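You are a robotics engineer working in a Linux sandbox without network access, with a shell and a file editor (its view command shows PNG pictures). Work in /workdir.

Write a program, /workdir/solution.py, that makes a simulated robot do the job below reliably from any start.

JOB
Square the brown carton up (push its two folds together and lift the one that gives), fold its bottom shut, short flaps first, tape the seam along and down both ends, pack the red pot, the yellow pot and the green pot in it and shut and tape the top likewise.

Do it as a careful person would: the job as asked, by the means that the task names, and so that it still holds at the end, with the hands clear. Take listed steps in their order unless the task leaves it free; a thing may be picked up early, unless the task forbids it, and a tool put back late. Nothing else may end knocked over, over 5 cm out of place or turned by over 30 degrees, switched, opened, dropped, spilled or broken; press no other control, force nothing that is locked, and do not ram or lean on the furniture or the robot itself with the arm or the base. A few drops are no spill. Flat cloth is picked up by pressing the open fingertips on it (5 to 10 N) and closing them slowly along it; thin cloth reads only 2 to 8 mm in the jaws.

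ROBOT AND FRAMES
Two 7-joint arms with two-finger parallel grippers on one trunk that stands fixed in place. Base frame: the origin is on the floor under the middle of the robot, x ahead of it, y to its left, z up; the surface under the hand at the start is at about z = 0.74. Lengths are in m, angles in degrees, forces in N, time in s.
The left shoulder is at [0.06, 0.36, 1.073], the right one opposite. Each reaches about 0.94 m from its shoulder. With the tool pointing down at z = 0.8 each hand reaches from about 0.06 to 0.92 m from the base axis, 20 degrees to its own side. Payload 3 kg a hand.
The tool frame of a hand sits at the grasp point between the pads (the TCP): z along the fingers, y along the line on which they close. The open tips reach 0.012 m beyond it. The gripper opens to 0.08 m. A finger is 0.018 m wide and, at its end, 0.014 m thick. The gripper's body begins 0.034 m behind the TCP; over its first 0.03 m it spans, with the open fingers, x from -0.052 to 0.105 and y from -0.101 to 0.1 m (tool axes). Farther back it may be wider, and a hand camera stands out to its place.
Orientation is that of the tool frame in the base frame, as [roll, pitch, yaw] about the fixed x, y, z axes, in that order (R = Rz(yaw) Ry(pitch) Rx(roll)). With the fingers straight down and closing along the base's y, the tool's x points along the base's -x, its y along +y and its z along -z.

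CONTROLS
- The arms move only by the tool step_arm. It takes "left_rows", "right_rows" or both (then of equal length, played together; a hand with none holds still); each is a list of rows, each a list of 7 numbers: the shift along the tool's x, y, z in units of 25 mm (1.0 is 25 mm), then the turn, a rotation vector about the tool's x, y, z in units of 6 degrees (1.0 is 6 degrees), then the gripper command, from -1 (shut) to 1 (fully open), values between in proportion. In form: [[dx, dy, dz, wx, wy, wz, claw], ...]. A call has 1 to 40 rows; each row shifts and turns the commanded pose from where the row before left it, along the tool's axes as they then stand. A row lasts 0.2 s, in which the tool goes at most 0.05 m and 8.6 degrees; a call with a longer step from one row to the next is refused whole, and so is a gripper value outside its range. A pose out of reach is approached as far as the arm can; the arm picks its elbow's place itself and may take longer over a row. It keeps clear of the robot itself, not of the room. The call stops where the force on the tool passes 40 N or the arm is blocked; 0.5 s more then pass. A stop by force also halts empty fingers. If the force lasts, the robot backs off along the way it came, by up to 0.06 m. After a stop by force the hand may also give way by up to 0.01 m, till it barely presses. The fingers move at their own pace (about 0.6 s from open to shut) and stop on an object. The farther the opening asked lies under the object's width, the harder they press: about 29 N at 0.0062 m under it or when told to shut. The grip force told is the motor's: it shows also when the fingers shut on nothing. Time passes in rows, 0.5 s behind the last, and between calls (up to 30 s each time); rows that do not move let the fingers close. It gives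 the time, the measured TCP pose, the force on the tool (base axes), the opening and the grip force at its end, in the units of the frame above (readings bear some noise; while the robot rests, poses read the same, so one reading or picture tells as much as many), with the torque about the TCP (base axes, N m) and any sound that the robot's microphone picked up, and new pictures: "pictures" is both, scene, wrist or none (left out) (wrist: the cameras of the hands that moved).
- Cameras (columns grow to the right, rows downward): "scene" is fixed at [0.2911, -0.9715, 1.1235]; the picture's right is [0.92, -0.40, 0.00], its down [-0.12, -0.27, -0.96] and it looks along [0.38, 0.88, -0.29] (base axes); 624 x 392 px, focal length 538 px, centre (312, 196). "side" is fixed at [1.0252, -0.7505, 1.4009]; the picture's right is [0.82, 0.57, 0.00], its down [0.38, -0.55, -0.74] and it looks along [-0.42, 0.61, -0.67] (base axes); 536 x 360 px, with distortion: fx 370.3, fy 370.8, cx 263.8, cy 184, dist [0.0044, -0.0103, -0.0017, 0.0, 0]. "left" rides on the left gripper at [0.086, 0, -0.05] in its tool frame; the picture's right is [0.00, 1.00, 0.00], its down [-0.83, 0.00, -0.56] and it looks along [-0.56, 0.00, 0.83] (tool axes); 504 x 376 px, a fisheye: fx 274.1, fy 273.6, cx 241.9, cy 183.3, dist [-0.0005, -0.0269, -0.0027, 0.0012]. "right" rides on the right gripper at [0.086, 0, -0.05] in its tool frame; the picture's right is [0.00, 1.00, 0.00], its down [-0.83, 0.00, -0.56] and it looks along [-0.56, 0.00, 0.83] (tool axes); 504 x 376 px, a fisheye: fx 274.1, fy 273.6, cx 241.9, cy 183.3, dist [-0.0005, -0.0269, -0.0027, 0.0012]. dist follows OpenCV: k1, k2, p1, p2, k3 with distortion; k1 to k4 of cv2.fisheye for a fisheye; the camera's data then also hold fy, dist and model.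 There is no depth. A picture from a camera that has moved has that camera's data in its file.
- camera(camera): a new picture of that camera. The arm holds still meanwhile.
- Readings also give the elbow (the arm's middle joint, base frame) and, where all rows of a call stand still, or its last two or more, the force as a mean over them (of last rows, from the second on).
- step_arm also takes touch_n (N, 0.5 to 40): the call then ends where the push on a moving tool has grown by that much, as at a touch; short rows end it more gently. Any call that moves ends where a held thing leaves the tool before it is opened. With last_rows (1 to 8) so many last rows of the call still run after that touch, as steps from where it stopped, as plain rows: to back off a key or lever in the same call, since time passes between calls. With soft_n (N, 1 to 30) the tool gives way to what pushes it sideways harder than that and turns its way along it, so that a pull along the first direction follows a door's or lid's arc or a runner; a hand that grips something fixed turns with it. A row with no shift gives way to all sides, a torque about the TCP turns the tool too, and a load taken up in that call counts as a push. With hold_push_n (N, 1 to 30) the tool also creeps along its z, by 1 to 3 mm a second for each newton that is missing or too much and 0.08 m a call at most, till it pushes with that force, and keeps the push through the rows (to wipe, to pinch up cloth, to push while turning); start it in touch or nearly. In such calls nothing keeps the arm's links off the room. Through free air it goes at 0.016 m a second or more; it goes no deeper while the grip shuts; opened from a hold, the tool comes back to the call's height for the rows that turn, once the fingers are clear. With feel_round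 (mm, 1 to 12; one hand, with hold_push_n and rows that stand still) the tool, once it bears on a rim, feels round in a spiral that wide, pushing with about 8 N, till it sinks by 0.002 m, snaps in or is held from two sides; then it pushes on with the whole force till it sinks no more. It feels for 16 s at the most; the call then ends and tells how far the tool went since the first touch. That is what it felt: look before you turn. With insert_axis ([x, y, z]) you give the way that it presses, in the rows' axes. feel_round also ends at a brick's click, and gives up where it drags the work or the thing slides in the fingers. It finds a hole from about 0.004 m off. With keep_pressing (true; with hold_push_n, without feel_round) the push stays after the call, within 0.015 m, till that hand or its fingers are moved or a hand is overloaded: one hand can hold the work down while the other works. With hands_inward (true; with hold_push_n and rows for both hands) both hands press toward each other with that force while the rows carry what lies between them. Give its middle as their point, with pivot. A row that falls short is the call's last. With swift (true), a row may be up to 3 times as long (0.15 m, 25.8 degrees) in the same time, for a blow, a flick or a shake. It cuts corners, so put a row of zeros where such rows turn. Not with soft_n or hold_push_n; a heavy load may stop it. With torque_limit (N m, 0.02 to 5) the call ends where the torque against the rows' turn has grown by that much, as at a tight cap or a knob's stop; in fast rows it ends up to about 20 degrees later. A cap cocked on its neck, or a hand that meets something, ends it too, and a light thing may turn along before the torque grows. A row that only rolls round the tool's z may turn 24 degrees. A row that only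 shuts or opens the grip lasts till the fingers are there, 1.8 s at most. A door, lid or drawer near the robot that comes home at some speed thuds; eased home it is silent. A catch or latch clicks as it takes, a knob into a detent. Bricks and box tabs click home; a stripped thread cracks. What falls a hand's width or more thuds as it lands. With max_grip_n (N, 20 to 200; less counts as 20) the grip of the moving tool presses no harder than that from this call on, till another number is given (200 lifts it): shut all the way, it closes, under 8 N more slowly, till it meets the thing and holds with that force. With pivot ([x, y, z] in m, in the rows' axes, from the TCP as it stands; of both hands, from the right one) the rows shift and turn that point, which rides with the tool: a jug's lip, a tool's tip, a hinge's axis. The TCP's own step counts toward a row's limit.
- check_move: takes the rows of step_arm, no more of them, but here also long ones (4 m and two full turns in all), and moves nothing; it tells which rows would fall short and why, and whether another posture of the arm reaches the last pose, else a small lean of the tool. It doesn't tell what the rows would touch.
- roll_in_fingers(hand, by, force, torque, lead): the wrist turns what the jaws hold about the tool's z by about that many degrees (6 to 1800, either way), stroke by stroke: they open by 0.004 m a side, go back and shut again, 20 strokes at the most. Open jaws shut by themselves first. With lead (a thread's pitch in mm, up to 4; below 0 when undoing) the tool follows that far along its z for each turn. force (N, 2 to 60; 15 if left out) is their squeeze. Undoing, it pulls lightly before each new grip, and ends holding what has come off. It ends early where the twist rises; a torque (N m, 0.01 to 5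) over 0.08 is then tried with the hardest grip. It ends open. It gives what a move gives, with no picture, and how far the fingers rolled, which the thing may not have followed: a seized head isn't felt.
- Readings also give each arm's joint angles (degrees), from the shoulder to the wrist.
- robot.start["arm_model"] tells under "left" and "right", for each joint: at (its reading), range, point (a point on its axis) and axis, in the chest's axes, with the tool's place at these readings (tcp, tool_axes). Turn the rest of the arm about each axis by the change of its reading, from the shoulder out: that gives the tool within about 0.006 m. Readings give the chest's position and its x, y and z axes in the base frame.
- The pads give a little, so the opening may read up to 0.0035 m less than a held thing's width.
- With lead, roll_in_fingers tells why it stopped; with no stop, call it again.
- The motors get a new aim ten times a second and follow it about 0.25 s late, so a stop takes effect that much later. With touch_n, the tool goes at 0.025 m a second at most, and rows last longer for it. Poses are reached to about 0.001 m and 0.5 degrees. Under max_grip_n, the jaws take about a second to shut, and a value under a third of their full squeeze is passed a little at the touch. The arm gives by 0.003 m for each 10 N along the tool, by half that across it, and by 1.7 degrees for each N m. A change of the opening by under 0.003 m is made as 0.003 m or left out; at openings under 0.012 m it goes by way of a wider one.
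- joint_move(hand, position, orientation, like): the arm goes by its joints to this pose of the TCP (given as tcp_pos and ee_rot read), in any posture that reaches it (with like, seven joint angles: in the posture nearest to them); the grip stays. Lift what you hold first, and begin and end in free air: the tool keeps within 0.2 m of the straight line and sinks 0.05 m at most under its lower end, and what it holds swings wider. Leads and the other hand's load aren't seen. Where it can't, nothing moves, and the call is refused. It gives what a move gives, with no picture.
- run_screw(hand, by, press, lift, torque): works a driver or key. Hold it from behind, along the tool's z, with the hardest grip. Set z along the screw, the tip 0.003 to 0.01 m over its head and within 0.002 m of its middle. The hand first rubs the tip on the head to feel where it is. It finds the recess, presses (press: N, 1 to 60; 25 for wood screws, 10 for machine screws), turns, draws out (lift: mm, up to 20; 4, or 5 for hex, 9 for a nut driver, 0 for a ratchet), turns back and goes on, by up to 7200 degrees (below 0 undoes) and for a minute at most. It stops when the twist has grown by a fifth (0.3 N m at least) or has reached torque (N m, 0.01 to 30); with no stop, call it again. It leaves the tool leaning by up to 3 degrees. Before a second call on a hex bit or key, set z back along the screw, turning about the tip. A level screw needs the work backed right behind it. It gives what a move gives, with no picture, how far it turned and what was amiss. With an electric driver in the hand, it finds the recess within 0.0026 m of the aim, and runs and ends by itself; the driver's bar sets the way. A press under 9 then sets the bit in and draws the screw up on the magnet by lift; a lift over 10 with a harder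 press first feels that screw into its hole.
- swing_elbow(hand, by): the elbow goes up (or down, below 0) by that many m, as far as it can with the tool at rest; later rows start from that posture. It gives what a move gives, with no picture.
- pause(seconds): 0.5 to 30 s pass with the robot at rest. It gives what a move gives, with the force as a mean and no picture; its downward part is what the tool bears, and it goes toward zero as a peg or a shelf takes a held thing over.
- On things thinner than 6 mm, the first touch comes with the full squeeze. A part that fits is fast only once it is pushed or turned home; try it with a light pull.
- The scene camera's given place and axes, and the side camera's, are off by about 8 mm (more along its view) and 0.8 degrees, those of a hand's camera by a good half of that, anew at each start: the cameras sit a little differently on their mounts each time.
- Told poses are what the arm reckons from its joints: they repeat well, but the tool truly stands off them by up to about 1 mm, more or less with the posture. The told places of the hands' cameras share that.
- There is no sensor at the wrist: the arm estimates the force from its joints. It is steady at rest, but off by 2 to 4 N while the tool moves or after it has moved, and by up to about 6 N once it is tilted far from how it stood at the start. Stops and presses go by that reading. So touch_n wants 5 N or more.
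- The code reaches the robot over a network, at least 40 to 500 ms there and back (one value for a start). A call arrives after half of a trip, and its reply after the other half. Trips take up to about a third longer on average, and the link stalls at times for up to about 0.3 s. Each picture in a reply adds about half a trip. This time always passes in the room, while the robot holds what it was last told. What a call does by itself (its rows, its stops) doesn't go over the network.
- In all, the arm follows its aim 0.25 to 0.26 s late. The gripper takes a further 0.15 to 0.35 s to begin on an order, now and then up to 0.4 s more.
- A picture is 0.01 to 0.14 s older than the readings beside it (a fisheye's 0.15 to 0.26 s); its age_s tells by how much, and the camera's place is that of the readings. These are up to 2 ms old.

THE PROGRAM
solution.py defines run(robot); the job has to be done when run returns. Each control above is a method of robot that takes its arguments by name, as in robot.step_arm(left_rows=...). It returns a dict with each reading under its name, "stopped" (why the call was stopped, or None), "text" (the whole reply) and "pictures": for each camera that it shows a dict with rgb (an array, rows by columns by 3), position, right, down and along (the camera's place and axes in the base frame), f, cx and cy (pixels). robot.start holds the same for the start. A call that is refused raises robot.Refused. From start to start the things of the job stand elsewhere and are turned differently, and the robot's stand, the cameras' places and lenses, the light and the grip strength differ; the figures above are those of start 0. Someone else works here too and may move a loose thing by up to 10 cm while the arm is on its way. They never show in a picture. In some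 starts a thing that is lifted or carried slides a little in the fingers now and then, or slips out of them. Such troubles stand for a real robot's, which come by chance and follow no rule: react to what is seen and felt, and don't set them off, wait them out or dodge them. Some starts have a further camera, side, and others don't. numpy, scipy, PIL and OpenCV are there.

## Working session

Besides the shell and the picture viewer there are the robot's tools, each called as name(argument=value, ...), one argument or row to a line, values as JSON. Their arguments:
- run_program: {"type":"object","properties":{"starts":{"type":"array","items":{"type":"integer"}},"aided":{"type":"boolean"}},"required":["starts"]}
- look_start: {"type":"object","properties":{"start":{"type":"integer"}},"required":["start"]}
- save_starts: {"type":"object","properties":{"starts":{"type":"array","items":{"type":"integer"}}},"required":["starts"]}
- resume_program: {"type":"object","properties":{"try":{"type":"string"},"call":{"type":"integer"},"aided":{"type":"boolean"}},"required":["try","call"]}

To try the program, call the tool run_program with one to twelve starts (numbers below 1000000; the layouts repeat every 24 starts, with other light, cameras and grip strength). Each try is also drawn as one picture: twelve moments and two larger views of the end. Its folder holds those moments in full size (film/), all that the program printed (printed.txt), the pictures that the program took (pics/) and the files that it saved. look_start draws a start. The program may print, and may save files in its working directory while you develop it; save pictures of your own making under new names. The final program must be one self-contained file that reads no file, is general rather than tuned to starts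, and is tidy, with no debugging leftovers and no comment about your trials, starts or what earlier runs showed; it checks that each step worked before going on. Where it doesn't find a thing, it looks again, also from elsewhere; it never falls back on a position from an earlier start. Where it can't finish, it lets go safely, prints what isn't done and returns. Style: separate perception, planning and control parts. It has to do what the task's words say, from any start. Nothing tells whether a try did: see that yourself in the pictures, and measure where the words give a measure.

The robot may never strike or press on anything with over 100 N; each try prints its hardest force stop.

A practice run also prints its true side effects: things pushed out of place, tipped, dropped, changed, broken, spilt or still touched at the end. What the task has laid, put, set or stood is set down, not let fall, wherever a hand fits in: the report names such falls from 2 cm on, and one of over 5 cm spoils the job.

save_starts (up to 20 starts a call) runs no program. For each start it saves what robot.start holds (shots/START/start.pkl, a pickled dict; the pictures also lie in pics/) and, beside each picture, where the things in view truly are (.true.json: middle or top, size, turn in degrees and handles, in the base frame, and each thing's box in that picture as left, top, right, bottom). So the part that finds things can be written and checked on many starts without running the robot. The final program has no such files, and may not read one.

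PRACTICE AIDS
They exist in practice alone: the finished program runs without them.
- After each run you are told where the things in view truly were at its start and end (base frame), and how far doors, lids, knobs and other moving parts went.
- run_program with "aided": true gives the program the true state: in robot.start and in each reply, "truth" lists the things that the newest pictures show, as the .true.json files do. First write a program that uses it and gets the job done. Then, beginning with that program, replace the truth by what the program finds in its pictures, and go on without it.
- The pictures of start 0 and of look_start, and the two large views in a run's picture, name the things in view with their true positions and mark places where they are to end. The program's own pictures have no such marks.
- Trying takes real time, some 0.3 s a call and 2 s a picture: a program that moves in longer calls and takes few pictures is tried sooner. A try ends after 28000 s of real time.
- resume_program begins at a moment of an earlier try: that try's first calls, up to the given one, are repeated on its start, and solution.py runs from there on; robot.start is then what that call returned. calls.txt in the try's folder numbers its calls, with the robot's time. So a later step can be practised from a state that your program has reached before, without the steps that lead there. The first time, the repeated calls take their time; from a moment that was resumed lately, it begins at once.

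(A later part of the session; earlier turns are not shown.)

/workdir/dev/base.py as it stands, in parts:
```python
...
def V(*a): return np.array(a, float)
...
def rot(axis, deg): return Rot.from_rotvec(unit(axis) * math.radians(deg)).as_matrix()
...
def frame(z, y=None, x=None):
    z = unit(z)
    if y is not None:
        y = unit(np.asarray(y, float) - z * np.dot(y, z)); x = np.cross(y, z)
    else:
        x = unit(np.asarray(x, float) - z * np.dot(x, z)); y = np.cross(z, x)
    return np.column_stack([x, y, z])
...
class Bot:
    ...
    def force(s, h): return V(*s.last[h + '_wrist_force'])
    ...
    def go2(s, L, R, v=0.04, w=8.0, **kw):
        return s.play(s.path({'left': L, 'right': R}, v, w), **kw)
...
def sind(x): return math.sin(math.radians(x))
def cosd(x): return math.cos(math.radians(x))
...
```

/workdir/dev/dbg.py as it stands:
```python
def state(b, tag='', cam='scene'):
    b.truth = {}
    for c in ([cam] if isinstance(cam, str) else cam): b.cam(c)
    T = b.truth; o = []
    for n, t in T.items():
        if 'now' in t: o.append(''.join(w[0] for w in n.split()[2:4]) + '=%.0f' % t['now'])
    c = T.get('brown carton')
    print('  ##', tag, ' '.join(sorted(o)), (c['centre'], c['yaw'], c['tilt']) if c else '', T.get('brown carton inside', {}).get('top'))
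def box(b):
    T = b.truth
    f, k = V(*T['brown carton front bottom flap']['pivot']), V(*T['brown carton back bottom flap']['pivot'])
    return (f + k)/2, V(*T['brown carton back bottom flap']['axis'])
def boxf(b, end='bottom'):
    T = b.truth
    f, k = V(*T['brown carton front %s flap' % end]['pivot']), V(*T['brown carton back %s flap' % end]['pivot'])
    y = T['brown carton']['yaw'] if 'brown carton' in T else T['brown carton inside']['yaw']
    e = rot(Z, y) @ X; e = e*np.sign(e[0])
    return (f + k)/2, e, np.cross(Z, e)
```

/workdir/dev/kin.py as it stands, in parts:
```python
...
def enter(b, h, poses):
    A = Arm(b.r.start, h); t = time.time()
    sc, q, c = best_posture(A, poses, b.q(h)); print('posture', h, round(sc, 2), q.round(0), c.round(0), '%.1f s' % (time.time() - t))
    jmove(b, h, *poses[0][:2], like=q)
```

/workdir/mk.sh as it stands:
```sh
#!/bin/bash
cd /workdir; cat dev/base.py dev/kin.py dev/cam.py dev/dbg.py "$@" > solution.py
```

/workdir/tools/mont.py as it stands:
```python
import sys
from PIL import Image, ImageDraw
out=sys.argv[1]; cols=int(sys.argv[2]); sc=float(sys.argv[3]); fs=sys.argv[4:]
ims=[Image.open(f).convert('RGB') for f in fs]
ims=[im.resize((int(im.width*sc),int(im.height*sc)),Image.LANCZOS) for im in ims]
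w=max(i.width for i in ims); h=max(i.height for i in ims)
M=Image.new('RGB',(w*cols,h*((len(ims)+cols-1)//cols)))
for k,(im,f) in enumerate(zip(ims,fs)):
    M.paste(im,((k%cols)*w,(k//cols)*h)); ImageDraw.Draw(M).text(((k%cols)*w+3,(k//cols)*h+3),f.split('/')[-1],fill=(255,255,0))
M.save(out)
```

resume_program(
  try="034_start6",
  call=129,
  aided=true,
)

```text
start 6: the program ran to its end; ended at 265 s after 14 calls; force stops 0; side effects: none; picture: runs/035_start6/film.png
truly, at the start (base frame, m): brown carton middle [0.62, -0.145, 0.742], turned -90.0 degrees; red pot middle [0.74, 0.18, 0.76], turned 10.0 degrees; brown carton inside top [0.575, -0.145, 0.818], turned -90.0 degrees; yellow pot middle [0.798, 0.011, 0.76], turned -132.0 degrees; green pot middle [0.5, 0.101, 0.76], turned 128.0 degrees; brown carton back wall middle [0.62, -0.295, 0.751], turned to 178.0 degrees (shut 90.0, open 0.0); brown carton back top flap middle [0.709, -0.295, 0.751], turned to 0.0 degrees (shut 90.0, open 0.0); brown carton right wall middle [0.62, -0.33, 0.744], turned to 2.0 degrees (shut 90.0, open 0.0); brown carton back bottom flap middle [0.531, -0.295, 0.751], turned to 0.0 degrees (shut 90.0, open 0.0); brown carton right top flap middle [0.705, -0.33, 0.744], turned to -0.0 degrees (shut 90.0, open 0.0); brown carton right bottom flap middle [0.535, -0.33, 0.744], turned to -0.0 degrees (shut 90.0, open 0.0); brown carton left wall middle [0.62, -0.11, 0.748], turned to 2.0 degrees (shut 90.0, open 0.0); brown carton front top flap middle [0.709, -0.145, 0.742], turned to 0.0 degrees (shut 90.0, open 0.0); brown carton front bottom flap middle [0.531, -0.145, 0.742], turned to 0.0 degrees (shut 90.0, open 0.0); brown carton left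 top flap middle [0.705, -0.11, 0.748], turned to 0.0 degrees (shut 90.0, open 0.0); brown carton left bottom flap middle [0.535, -0.11, 0.748], turned to 0.0 degrees (shut 90.0, open 0.0)
truly, at the end (base frame, m): brown carton middle [0.661, -0.051, 0.866], turned 158.0 degrees; red pot middle [0.74, 0.18, 0.76], turned 10.0 degrees; brown carton inside top [0.633, -0.123, 0.911], turned 158.0 degrees; green pot middle [0.5, 0.3, 0.76], turned 128.0 degrees; brown carton front bottom flap middle [0.647, -0.087, 0.917], turned to 90.8 degrees (shut 90.0, open 0.0); brown carton left bottom flap middle [0.702, -0.151, 0.909], turned to 96.4 degrees (shut 90.0, open 0.0); brown carton right bottom flap middle [0.565, -0.096, 0.908], turned to 98.3 degrees (shut 90.0, open 0.0); brown carton back bottom flap middle [0.62, -0.159, 0.917], turned to 90.6 degrees (shut 90.0, open 0.0); brown carton left wall middle [0.737, -0.164, 0.866], turned to 90.4 degrees (shut 90.0, open 0.0); brown carton right wall middle [0.529, -0.082, 0.866], turned to 90.4 degrees (shut 90.0, open 0.0); brown carton back wall middle [0.606, -0.195, 0.866], turned to 89.6 degrees (shut 90.0, open 0.0); brown carton left top flap middle [0.737, -0.164, 0.782], turned to 0.0 degrees (shut 90.0, open 0.0); brown carton right top flap middle [0.529, -0.082, 0.782], turned to -0.0 degrees (shut 90.0, open 0.0); brown carton back top flap middle [0.606, -0.195, 0.778], turned to 0.3 degrees (shut 90.0, open 0.0); red tape gun middle [0.639, -0.555, 0.769], turned 10.0 degrees; leaflet middle [0.994, -0.23, 0.873], turned -90.0 degrees
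truly, parts that move: brown carton back wall turns from 90 (shut) to 0 (open) degrees: 178 at the start, 89.6 to 178 on the way, 89.6 at the end; brown carton back top flap turns from 90 (shut) to 0 (open) degrees: 0 at the start, -0.2 to 1.3 on the way, 0.3 at the end; brown carton right wall turns from 90 (shut) to 0 (open) degrees: 2 at the start, 2 to 90.4 on the way, 90.4 at the end; brown carton back bottom flap turns from 90 (shut) to 0 (open) degrees: 0 at the start, 0 to 90.9 on the way, 90.6 at the end; brown carton right top flap turns from 90 (shut) to 0 (open) degrees: -0 at the start, -0 to -0 on the way, -0 at the end; brown carton right bottom flap turns from 90 (shut) to 0 (open) degrees: -0 at the start, -0 to 99 on the way, 98.3 at the end; brown carton left wall turns from 90 (shut) to 0 (open) degrees: 2 at the start, 2 to 90.4 on the way, 90.4 at the end; brown carton front top flap turns from 90 (shut) to 0 (open) degrees: 0 at the start, 0 to 0 on the way, 0 at the end
t=233.7 l at [0.7093 0.0152 1.023 ] err [-0.1501 -0.1572 -0.492 ] 0.2deg F [-1.4 -0.3  0.7] open 0.08 q [  10.9   38.8   12.9   73.9   28.6   71.6 -101.5]
t=243.6 r at [ 0.6021 -0.579   0.7997] err [0.89   0.9703 0.7   ] 0.2deg F [-0.3  1.  -2.8] open 0.022 q [  4.6  35.  -25.7 117.9  27.1  32.8 -50.3]
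t=245.3 r at [ 0.6025 -0.5793  0.7707] err [1.29   0.6703 1.7   ] 0.4deg F [-1.2  2.1  5.4] open 0.022 q [  2.4  38.6 -22.9 116.7  29.5  29.9 -52.1]
t=248.2 r at [ 0.6017 -0.5791  0.7706] err [0.49   0.8703 1.6   ] 0.3deg F [0.4 1.2 1.2] open 0.06 q [  2.4  38.5 -22.9 116.8  29.4  30.  -52. ]
t=250.3 r at [ 0.6009 -0.5787  1.0185] err [-0.31    1.2703 -0.5   ] 0.3deg F [-0.1  0.3  1.1] open 0.06 q [ 11.3  10.7 -34.8 115.2   7.6  56.  -37.4]
  ## gun back bb=91 bt=0 bw=90 fb=91 lb=96 lt=0 lw=90 rb=98 rt=-0 rw=90 ([0.661, -0.051, 0.866], 158.0, 90) [0.633, -0.123, 0.911]
{'name': 'red tape gun', 'centre': [0.639, -0.555, 0.769], 'size': [0.307, 0.125, 0.058], 'yaw': 10.0, 'tilt': 0, 'foot_top_z': [0.74, 0.798], 'handles': [[0.55, -0.589, 0.769]]}
t=254.5 r at [ 0.5137 -0.0791  0.9817] err [0.0937 1.0658 0.2836] 0.1deg F [0.7 1.2 1.4] open 0.06 q [ 33.4   2.2  -0.3 131.5 -10.2  42.   62.5]
t=260.1 r at [ 0.7486 -0.1612  0.9912] err [0.3346 1.2172 0.6511] 0.3deg F [ 1.  -0.1  0.7] open 0.06 q [  18.6   40.9   -0.7   68.7   -7.4   78.7 -100.3]
t=264.4 r at [ 0.6001 -0.3989  1.1013] err [0.1 1.1 1.3] 0.3deg F [0.8 0.6 1.1] open 0.06 q [ 15.9  -2.5 -19.7 116.9  -0.7  65.4  -3.4]
  ## end bb=91 bt=0 bw=90 fb=91 lb=96 lt=0 lw=90 rb=98 rt=-0 rw=90 ([0.661, -0.051, 0.866], 158.0, 90) [0.633, -0.123, 0.911]
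['brown carton', 'red pot', 'brown carton inside', 'yellow pot', 'green pot', 'brown carton front bottom flap', 'brown carton left bottom flap', 'brown carton right bottom flap', 'brown carton back bottom flap', 'brown carton left wall', 'brown carton right wall', 'brown carton back wall', 'brown carton left top flap', 'brown carton right top flap', 'brown carton back top flap', 'red tape gun']
```

```bash
cd /workdir; python3 tools/mont.py v/a.png 3 1.2 $(ls runs/035_start6/pics/*right.png | tail -3); tail -1 runs/035_start6/calls.txt
```

```text
143 264.9 s camera
```

View /workdir/v/a.png

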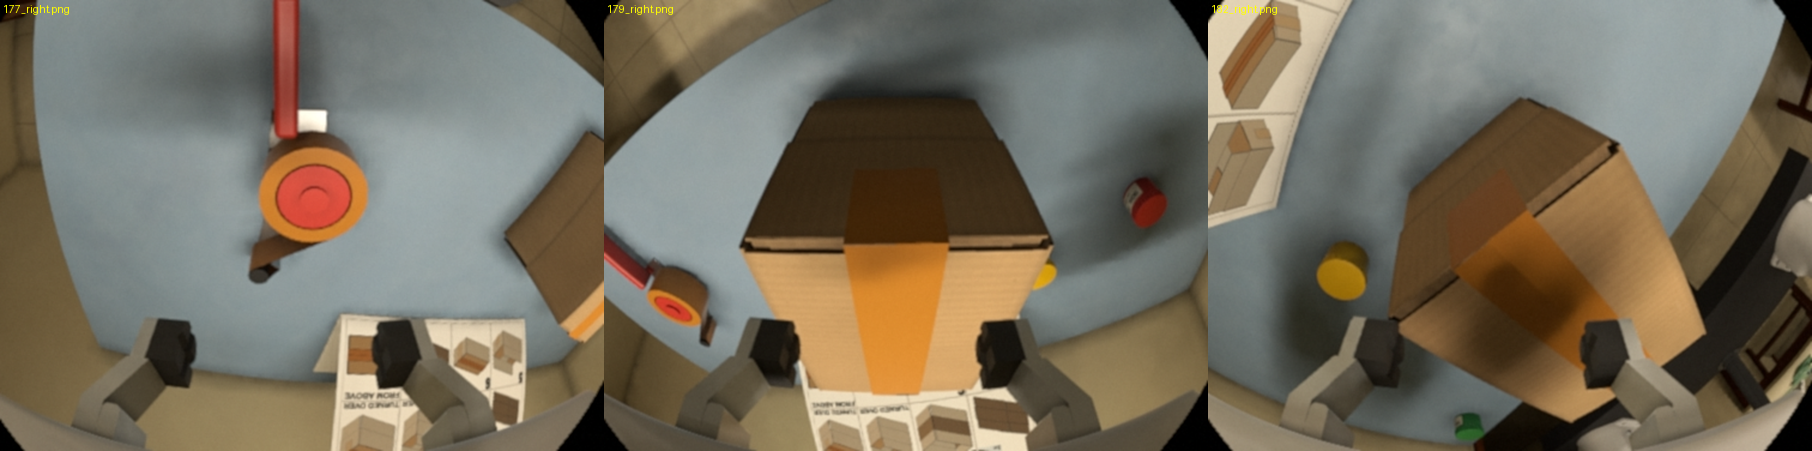

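```bash
cd /workdir
cat > dev/e20.py <<'E'
def flip(b, M, E_, L_, rep):
    RL = frame(-L_*cosd(40) - Z*sind(40), x=L_)
    def left(z, sq):
        return (V(M[0], M[1], z) + (0.078 - sq)*L_ - 0.012*RL[:,2] + 0.009*RL[:,0], RL, 0.0)
    def right(z, sq, th):
        x = rot(L_, th) @ -Z; t = 20*cosd(th)
        R = frame(L_*cosd(t) + x*sind(t), x=x)
        return (V(M[0], M[1], z) - (0.078 - sq + 0.009*abs(sind(t)))*L_ - 0.012*R[:,2], R, 0.08)
    z0, z1, z2 = 0.841, 0.91, 0.8175; sq = 0.005
    Lw = [left(z0 + 0.12, -0.05), left(z0, -0.02), left(z0, sq), left(z1, sq)] + [left(z1, sq)]*12 + [left(z2, sq)]
    Rw = [right(z0 + 0.12, -0.05, 0), right(z0, -0.02, 0), right(z0, sq, 0), right(z1, sq, 0)] + [right(z1, sq, th) for th in range(15, 181, 15)] + [right(z2, sq, 180)]
    enter(b, 'left', Lw); enter(b, 'right', Rw)
    b.go2(Lw[1:2], Rw[1:2], v=0.03, hold=1)
    b.go2(Lw[2:3], Rw[2:3], v=0.005, hold=1); rep('squeezed')
    b.go2(Lw[3:10], Rw[3:10], v=0.015, w=6, hold=1); rep('half')
    b.go2(Lw[10:16], Rw[10:16], v=0.015, w=6, hold=1); rep('turned')
    b.go2(Lw[16:], Rw[16:], v=0.01, hold=1); rep('down')
    b.go2([left(z2, -0.02), left(z2 + 0.16, -0.05)], [right(z2, -0.02, 180), right(z2 + 0.16, -0.05, 180)], v=0.015); rep('free', ['scene', 'side'])

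def run(robot):
    b = Bot(robot)
    def rep(tag, c='scene'): state(b, '%s F %s %s' % (tag, b.force('left'), b.force('right')), c)
    rep('start', ['scene', 'side'])
    flip(b, *boxf(b), rep)
    for n, t in b.truth.items():
        if 'flap' in n: print(n, t['centre'], t['pivot'], t['now'])
E
./mk.sh dev/e20.py
```

```text
(no output)
```

resume_program(
  try="035_start6",
  call=143,
  aided=true,
)

```text
start 6: the program ran to its end; ended at 294 s after 16 calls; force stops 0; side effects: none; picture: runs/036_start6/film.png
truly, at the start (base frame, m): brown carton middle [0.62, -0.145, 0.742], turned -90.0 degrees; red pot middle [0.74, 0.18, 0.76], turned 10.0 degrees; brown carton inside top [0.575, -0.145, 0.818], turned -90.0 degrees; yellow pot middle [0.798, 0.011, 0.76], turned -132.0 degrees; green pot middle [0.5, 0.101, 0.76], turned 128.0 degrees; brown carton back wall middle [0.62, -0.295, 0.751], turned to 178.0 degrees (shut 90.0, open 0.0); brown carton back top flap middle [0.709, -0.295, 0.751], turned to 0.0 degrees (shut 90.0, open 0.0); brown carton right wall middle [0.62, -0.33, 0.744], turned to 2.0 degrees (shut 90.0, open 0.0); brown carton back bottom flap middle [0.531, -0.295, 0.751], turned to 0.0 degrees (shut 90.0, open 0.0); brown carton right top flap middle [0.705, -0.33, 0.744], turned to -0.0 degrees (shut 90.0, open 0.0); brown carton right bottom flap middle [0.535, -0.33, 0.744], turned to -0.0 degrees (shut 90.0, open 0.0); brown carton left wall middle [0.62, -0.11, 0.748], turned to 2.0 degrees (shut 90.0, open 0.0); brown carton front top flap middle [0.709, -0.145, 0.742], turned to 0.0 degrees (shut 90.0, open 0.0); brown carton front bottom flap middle [0.531, -0.145, 0.742], turned to 0.0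 degrees (shut 90.0, open 0.0); brown carton left top flap middle [0.705, -0.11, 0.748], turned to 0.0 degrees (shut 90.0, open 0.0); brown carton left bottom flap middle [0.535, -0.11, 0.748], turned to 0.0 degrees (shut 90.0, open 0.0)
truly, at the end (base frame, m): brown carton middle [0.654, -0.049, 0.854], turned 59.0 degrees; yellow pot middle [0.798, 0.011, 0.76], turned -132.0 degrees; green pot middle [0.5, 0.3, 0.76], turned 128.0 degrees; brown carton right wall middle [0.614, -0.114, 0.965], turned to 90.4 degrees (shut 90.0, open 0.0); brown carton right bottom flap middle [0.65, -0.136, 0.928], turned to 96.8 degrees (shut 90.0, open 0.0); brown carton back wall middle [0.574, -0.18, 0.854], turned to 89.6 degrees (shut 90.0, open 0.0); brown carton back bottom flap middle [0.636, -0.174, 0.853], turned to 90.5 degrees (shut 90.0, open 0.0); brown carton right top flap middle [0.542, -0.069, 0.965], turned to -0.0 degrees (shut 90.0, open 0.0); brown carton front top flap middle [0.578, -0.003, 0.854], turned to 0.8 degrees (shut 90.0, open 0.0); brown carton front bottom flap middle [0.677, -0.108, 0.854], turned to 90.7 degrees (shut 90.0, open 0.0); brown carton back top flap middle [0.498, -0.134, 0.854], turned to -0.5 degrees (shut 90.0, open 0.0); brown carton left wall middle [0.613, -0.116, 0.742], turned to 90.4 degrees (shut 90.0, open 0.0); brown carton left top flap middle [0.541, -0.071, 0.743], turned to 1.1 degrees (shut 90.0, open 0.0); red tape gun middle [0.639, -0.555, 0.769], turned 10.0 degrees; leaflet middle [0.994, -0.23, 0.873], turned -90.0 degrees
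truly, parts that move: brown carton back wall turns from 90 (shut) to 0 (open) degrees: 178 at the start, 89.6 to 178 on the way, 89.6 at the end; brown carton back top flap turns from 90 (shut) to 0 (open) degrees: 0 at the start, -1.2 to 0.3 on the way, -0.5 at the end; brown carton right wall turns from 90 (shut) to 0 (open) degrees: 2 at the start, 2 to 90.4 on the way, 90.4 at the end; brown carton back bottom flap turns from 90 (shut) to 0 (open) degrees: 0 at the start, 0 to 90.6 on the way, 90.5 at the end; brown carton right top flap turns from 90 (shut) to 0 (open) degrees: -0 at the start, -0 to -0 on the way, -0 at the end; brown carton right bottom flap turns from 90 (shut) to 0 (open) degrees: -0 at the start, -0 to 98.4 on the way, 96.8 at the end; brown carton left wall turns from 90 (shut) to 0 (open) degrees: 2 at the start, 2 to 90.4 on the way, 90.4 at the end; brown carton front top flap turns from 90 (shut) to 0 (open) degrees: 0 at the start, 0 to 2.3 on the way, 0.8 at the end
-2.3 -7.5  0.1] bb=91 bt=0 bw=90 fb=91 ft=2 lt=0 lw=90 rb=98 rt=-0 rw=90 ([0.662, -0.05, 0.866], 158.0, 90) [0.633, -0.121, 0.911]
t=282.0 l at [ 0.6684 -0.0387  0.9117] err [1.943  2.7286 0.8809] 0.1deg F [1.6 6.1 0.6] open 0.0 q [  18.3   44.4    6.5   82.9   52.2   64.3 -117.9]
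t=282.0 r at [ 0.6015 -0.2048  0.9093] err [-0.1584 -2.9894 -0.7   ] 0.5deg F [-0.3 -3.1  0.3] open 0.08 q [  6.2  26.9  -9.5 131.7 109.8  86.1 -68. ]
  ## half F [1.6 6.1 0.6] [-0.3 -3.1  0.3] bb=91 bt=-1 bw=90 fb=91 ft=1 lt=0 lw=90 rb=98 rt=-0 rw=90 ([0.64, -0.042, 0.891], 158.0, 100) [0.609, -0.119, 0.922]
t=286.9 l at [ 0.6694 -0.0379  0.9117] err [2.943  3.5286 0.8809] 0.1deg F [ 4.6  6.4 -1. ] open 0.0 q [  18.2   44.5    6.5   82.7   52.1   64.3 -117.9]
t=286.9 r at [ 0.6008 -0.2067  0.9148] err [ 0.0236 -2.7063  0.6958] 0.6deg F [-2.2 -5.   5.3] open 0.08 q [  5.9  17.8  -4.4 132.7 100.7  62.6  31.1]
  ## turned F [ 4.6  6.4 -1. ] [-2.2 -5.   5.3] bb=91 bt=-0 bw=90 fb=91 ft=1 lt=0 lw=90 rb=97 rt=-0 rw=90 ([0.633, -0.035, 0.903], 146.0, 90) [0.608, -0.111, 0.942]
t=290.1 l at [ 0.6701 -0.0377  0.8221] err [3.643  3.7286 3.7809] 0.1deg F [1.6 5.1 4.9] open 0.0 q [  17.6   54.1    7.9   79.2   52.7   60.3 -122.8]
t=290.1 r at [ 0.6001 -0.2062  0.821 ] err [-0.6764 -2.2063 -0.6042] 0.4deg F [ 0.  -3.5  1.1] open 0.08 q [  6.3  31.7  -5.1 127.8 105.8  65.5  22.1]
  ## down F [1.6 5.1 4.9] [ 0.  -3.5  1.1] bb=90 bt=-0 bw=90 fb=91 ft=1 lt=1 lw=90 rb=97 rt=-0 rw=90 ([0.656, -0.049, 0.854], 58.0, 90) None
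t=293.8 l at [0.6876 0.0098 0.9786] err [0.5396 0.2335 0.2809] 0.1deg F [-1.4  1.2  0.5] open 0.0 q [  13.9   39.1    5.7   81.8   49.4   71.9 -115.3]
t=293.8 r at [ 0.5804 -0.2546  0.9802] err [ 0.2269  0.3888 -1.4042] 0.2deg F [1.1 0.1 0.6] open 0.08 q [  3.7   6.   -8.4 138.2  92.2  64.5  38.7]
  ## free F [-1.4  1.2  0.5] [1.1 0.1 0.6] bb=90 bt=-0 bw=90 fb=91 ft=1 lt=1 lw=90 rb=97 rt=-0 rw=90 ([0.654, -0.049, 0.854], 59.0, 90) None
brown carton right bottom flap [0.65, -0.136, 0.928] [0.654, -0.139, 0.965] 96.8
brown carton back bottom flap [0.636, -0.174, 0.853] [0.617, -0.207, 0.854] 90.5
brown carton right top flap [0.542, -0.069, 0.965] [0.575, -0.09, 0.965] -0.0
brown carton front top flap [0.578, -0.003, 0.854] [0.611, -0.023, 0.854] 0.8
brown carton front bottom flap [0.677, -0.108, 0.854] [0.697, -0.076, 0.854] 90.7
brown carton back top flap [0.498, -0.134, 0.854] [0.53, -0.154, 0.854] -0.5
brown carton left top flap [0.541, -0.071, 0.743] [0.574, -0.091, 0.742] 1.1
```

```bash
cd /workdir; head -12 runs/036_start6/printed.txt | cut -c1-200; python3 tools/mont.py v/a.png 3 0.8 $(ls runs/036_start6/pics/*scene.png | tail -6); tail -1 runs/036_start6/calls.txt
```

```text
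  ## start F [-1.6  0.1 -0.1] [0.  0.5 0.4] bb=91 bt=0 bw=90 fb=91 ft=2 lt=0 lw=90 rb=98 rt=-0 rw=90 ([0.661, -0.051, 0.866], 158.0, 90) [0.633, -0.123, 0.911]
posture left 0.91 [  17.   40.    2.   82.   52.   72. -117.] [  20.   54.    5.   79.   56.   61. -124.] 0.4 s
jmove left [0.6865 0.0094 0.9614] [  15.    40.2    4.4   82.4   50.8   71.  -117. ] None
posture right 0.62 [  15.    8.  -20.  138.   94.   66. -143.] [  8.  32.  -7. 128. 107.  66.  22.] 0.6 s
jmove right [ 0.5804 -0.2554  0.9649] [  11.4    8.5  -16.6  137.8   93.6   66.3 -143.1] None
t=274.2 l at [ 0.6752 -0.018   0.8424] err [-0.6222  0.249   0.5809] 0.2deg F [-2.  -1.7  0.7] open 0.0 q [  16.3   51.4    7.    80.8   52.3   62.5 -122.9]
t=274.2 r at [ 0.5913 -0.2275  0.8448] err [-0.1113 -0.3267 -0.3042] 0.1deg F [0.3 0.4 1.7] open 0.08 q [  13.4   27.9  -15.   131.3  104.9   69.8 -155.9]
t=276.2 l at [ 0.6697 -0.0357  0.8424] err [3.243  5.7286 0.5809] 0.3deg F [0.9 7.5 0.1] open 0.0 q [  17.5   51.4    7.7   80.9   52.5   60.7 -121.8]
t=276.2 r at [ 0.5996 -0.2085  0.845 ] err [-1.1764 -4.5063 -0.1042] 0.1deg F [-2.3 -7.5  0.1] open 0.08 q [  14.6   28.4  -13.7  129.9  106.9   67.9 -155.2]
  ## squeezed F [0.9 7.5 0.1] [-2.3 -7.5  0.1] bb=91 bt=0 bw=90 fb=91 ft=2 lt=0 lw=90 rb=98 rt=-0 rw=90 ([0.662, -0.05, 0.866], 158.0, 90) [0.633, -0.121, 0.911]
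t=282.0 l at [ 0.6684 -0.0387  0.9117] err [1.943  2.7286 0.8809] 0.1deg F [1.6 6.1 0.6] open 0.0 q [  18.3   44.4    6.5   82.9   52.2   64.3 -117.9]
t=282.0 r at [ 0.6015 -0.2048  0.9093] err [-0.1584 -2.9894 -0.7   ] 0.5deg F [-0.3 -3.1  0.3] open 0.08 q [  6.2  26.9  -9.5 131.7 109.8  86.1 -68. ]
159 294.3 s camera
```

View /workdir/v/a.png

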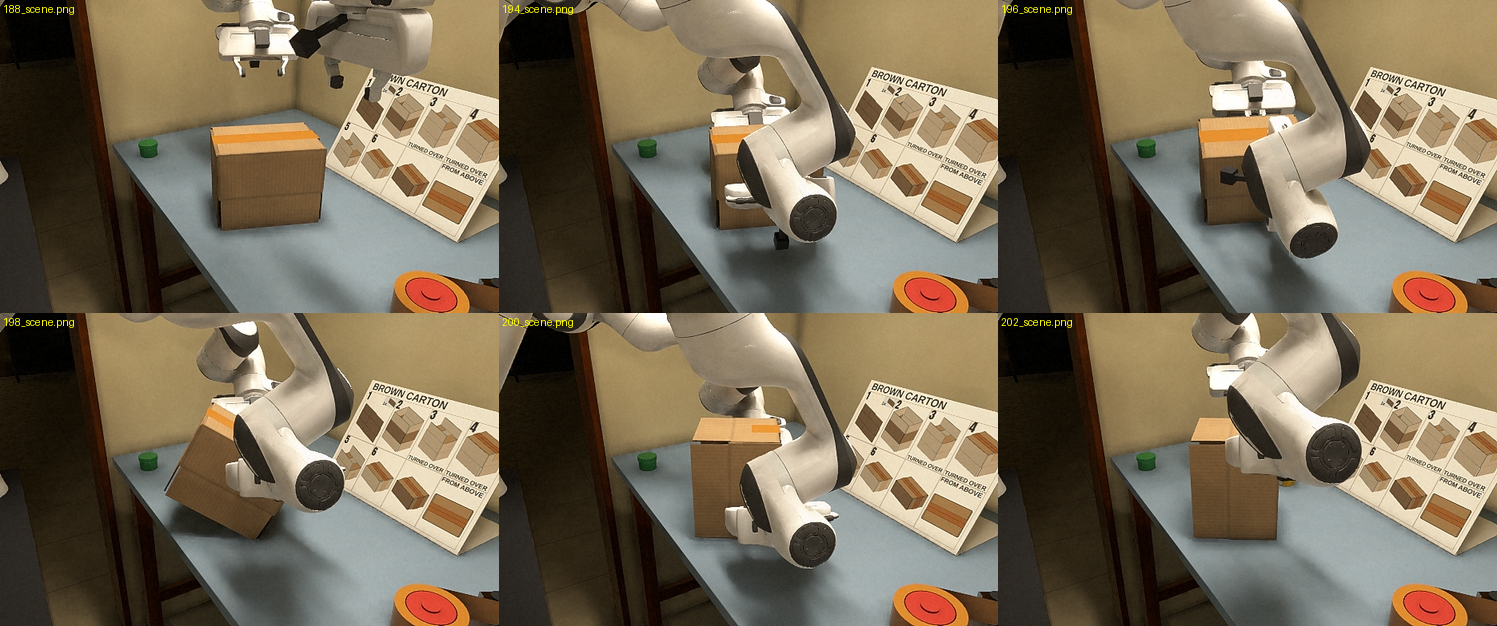

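```bash
cd /workdir; ls dev tools; ls | head -50
```

```text
dev:
base.py
cam.py
dbg.py
e1.py
e10.py
e11.py
e12.py
e13.py
e14.py
e15.py
e16.py
e17.py
e18.py
e19.py
e2.py
e20.py
e3.py
e4.py
e5.py
e6.py
e7.py
e8.py
e9.py
kin.py

tools:
crop.py
lib.py
mont.py
summ.py
dev
mk.sh
pics
runs
shots
solution.py
start0
tools
v
```

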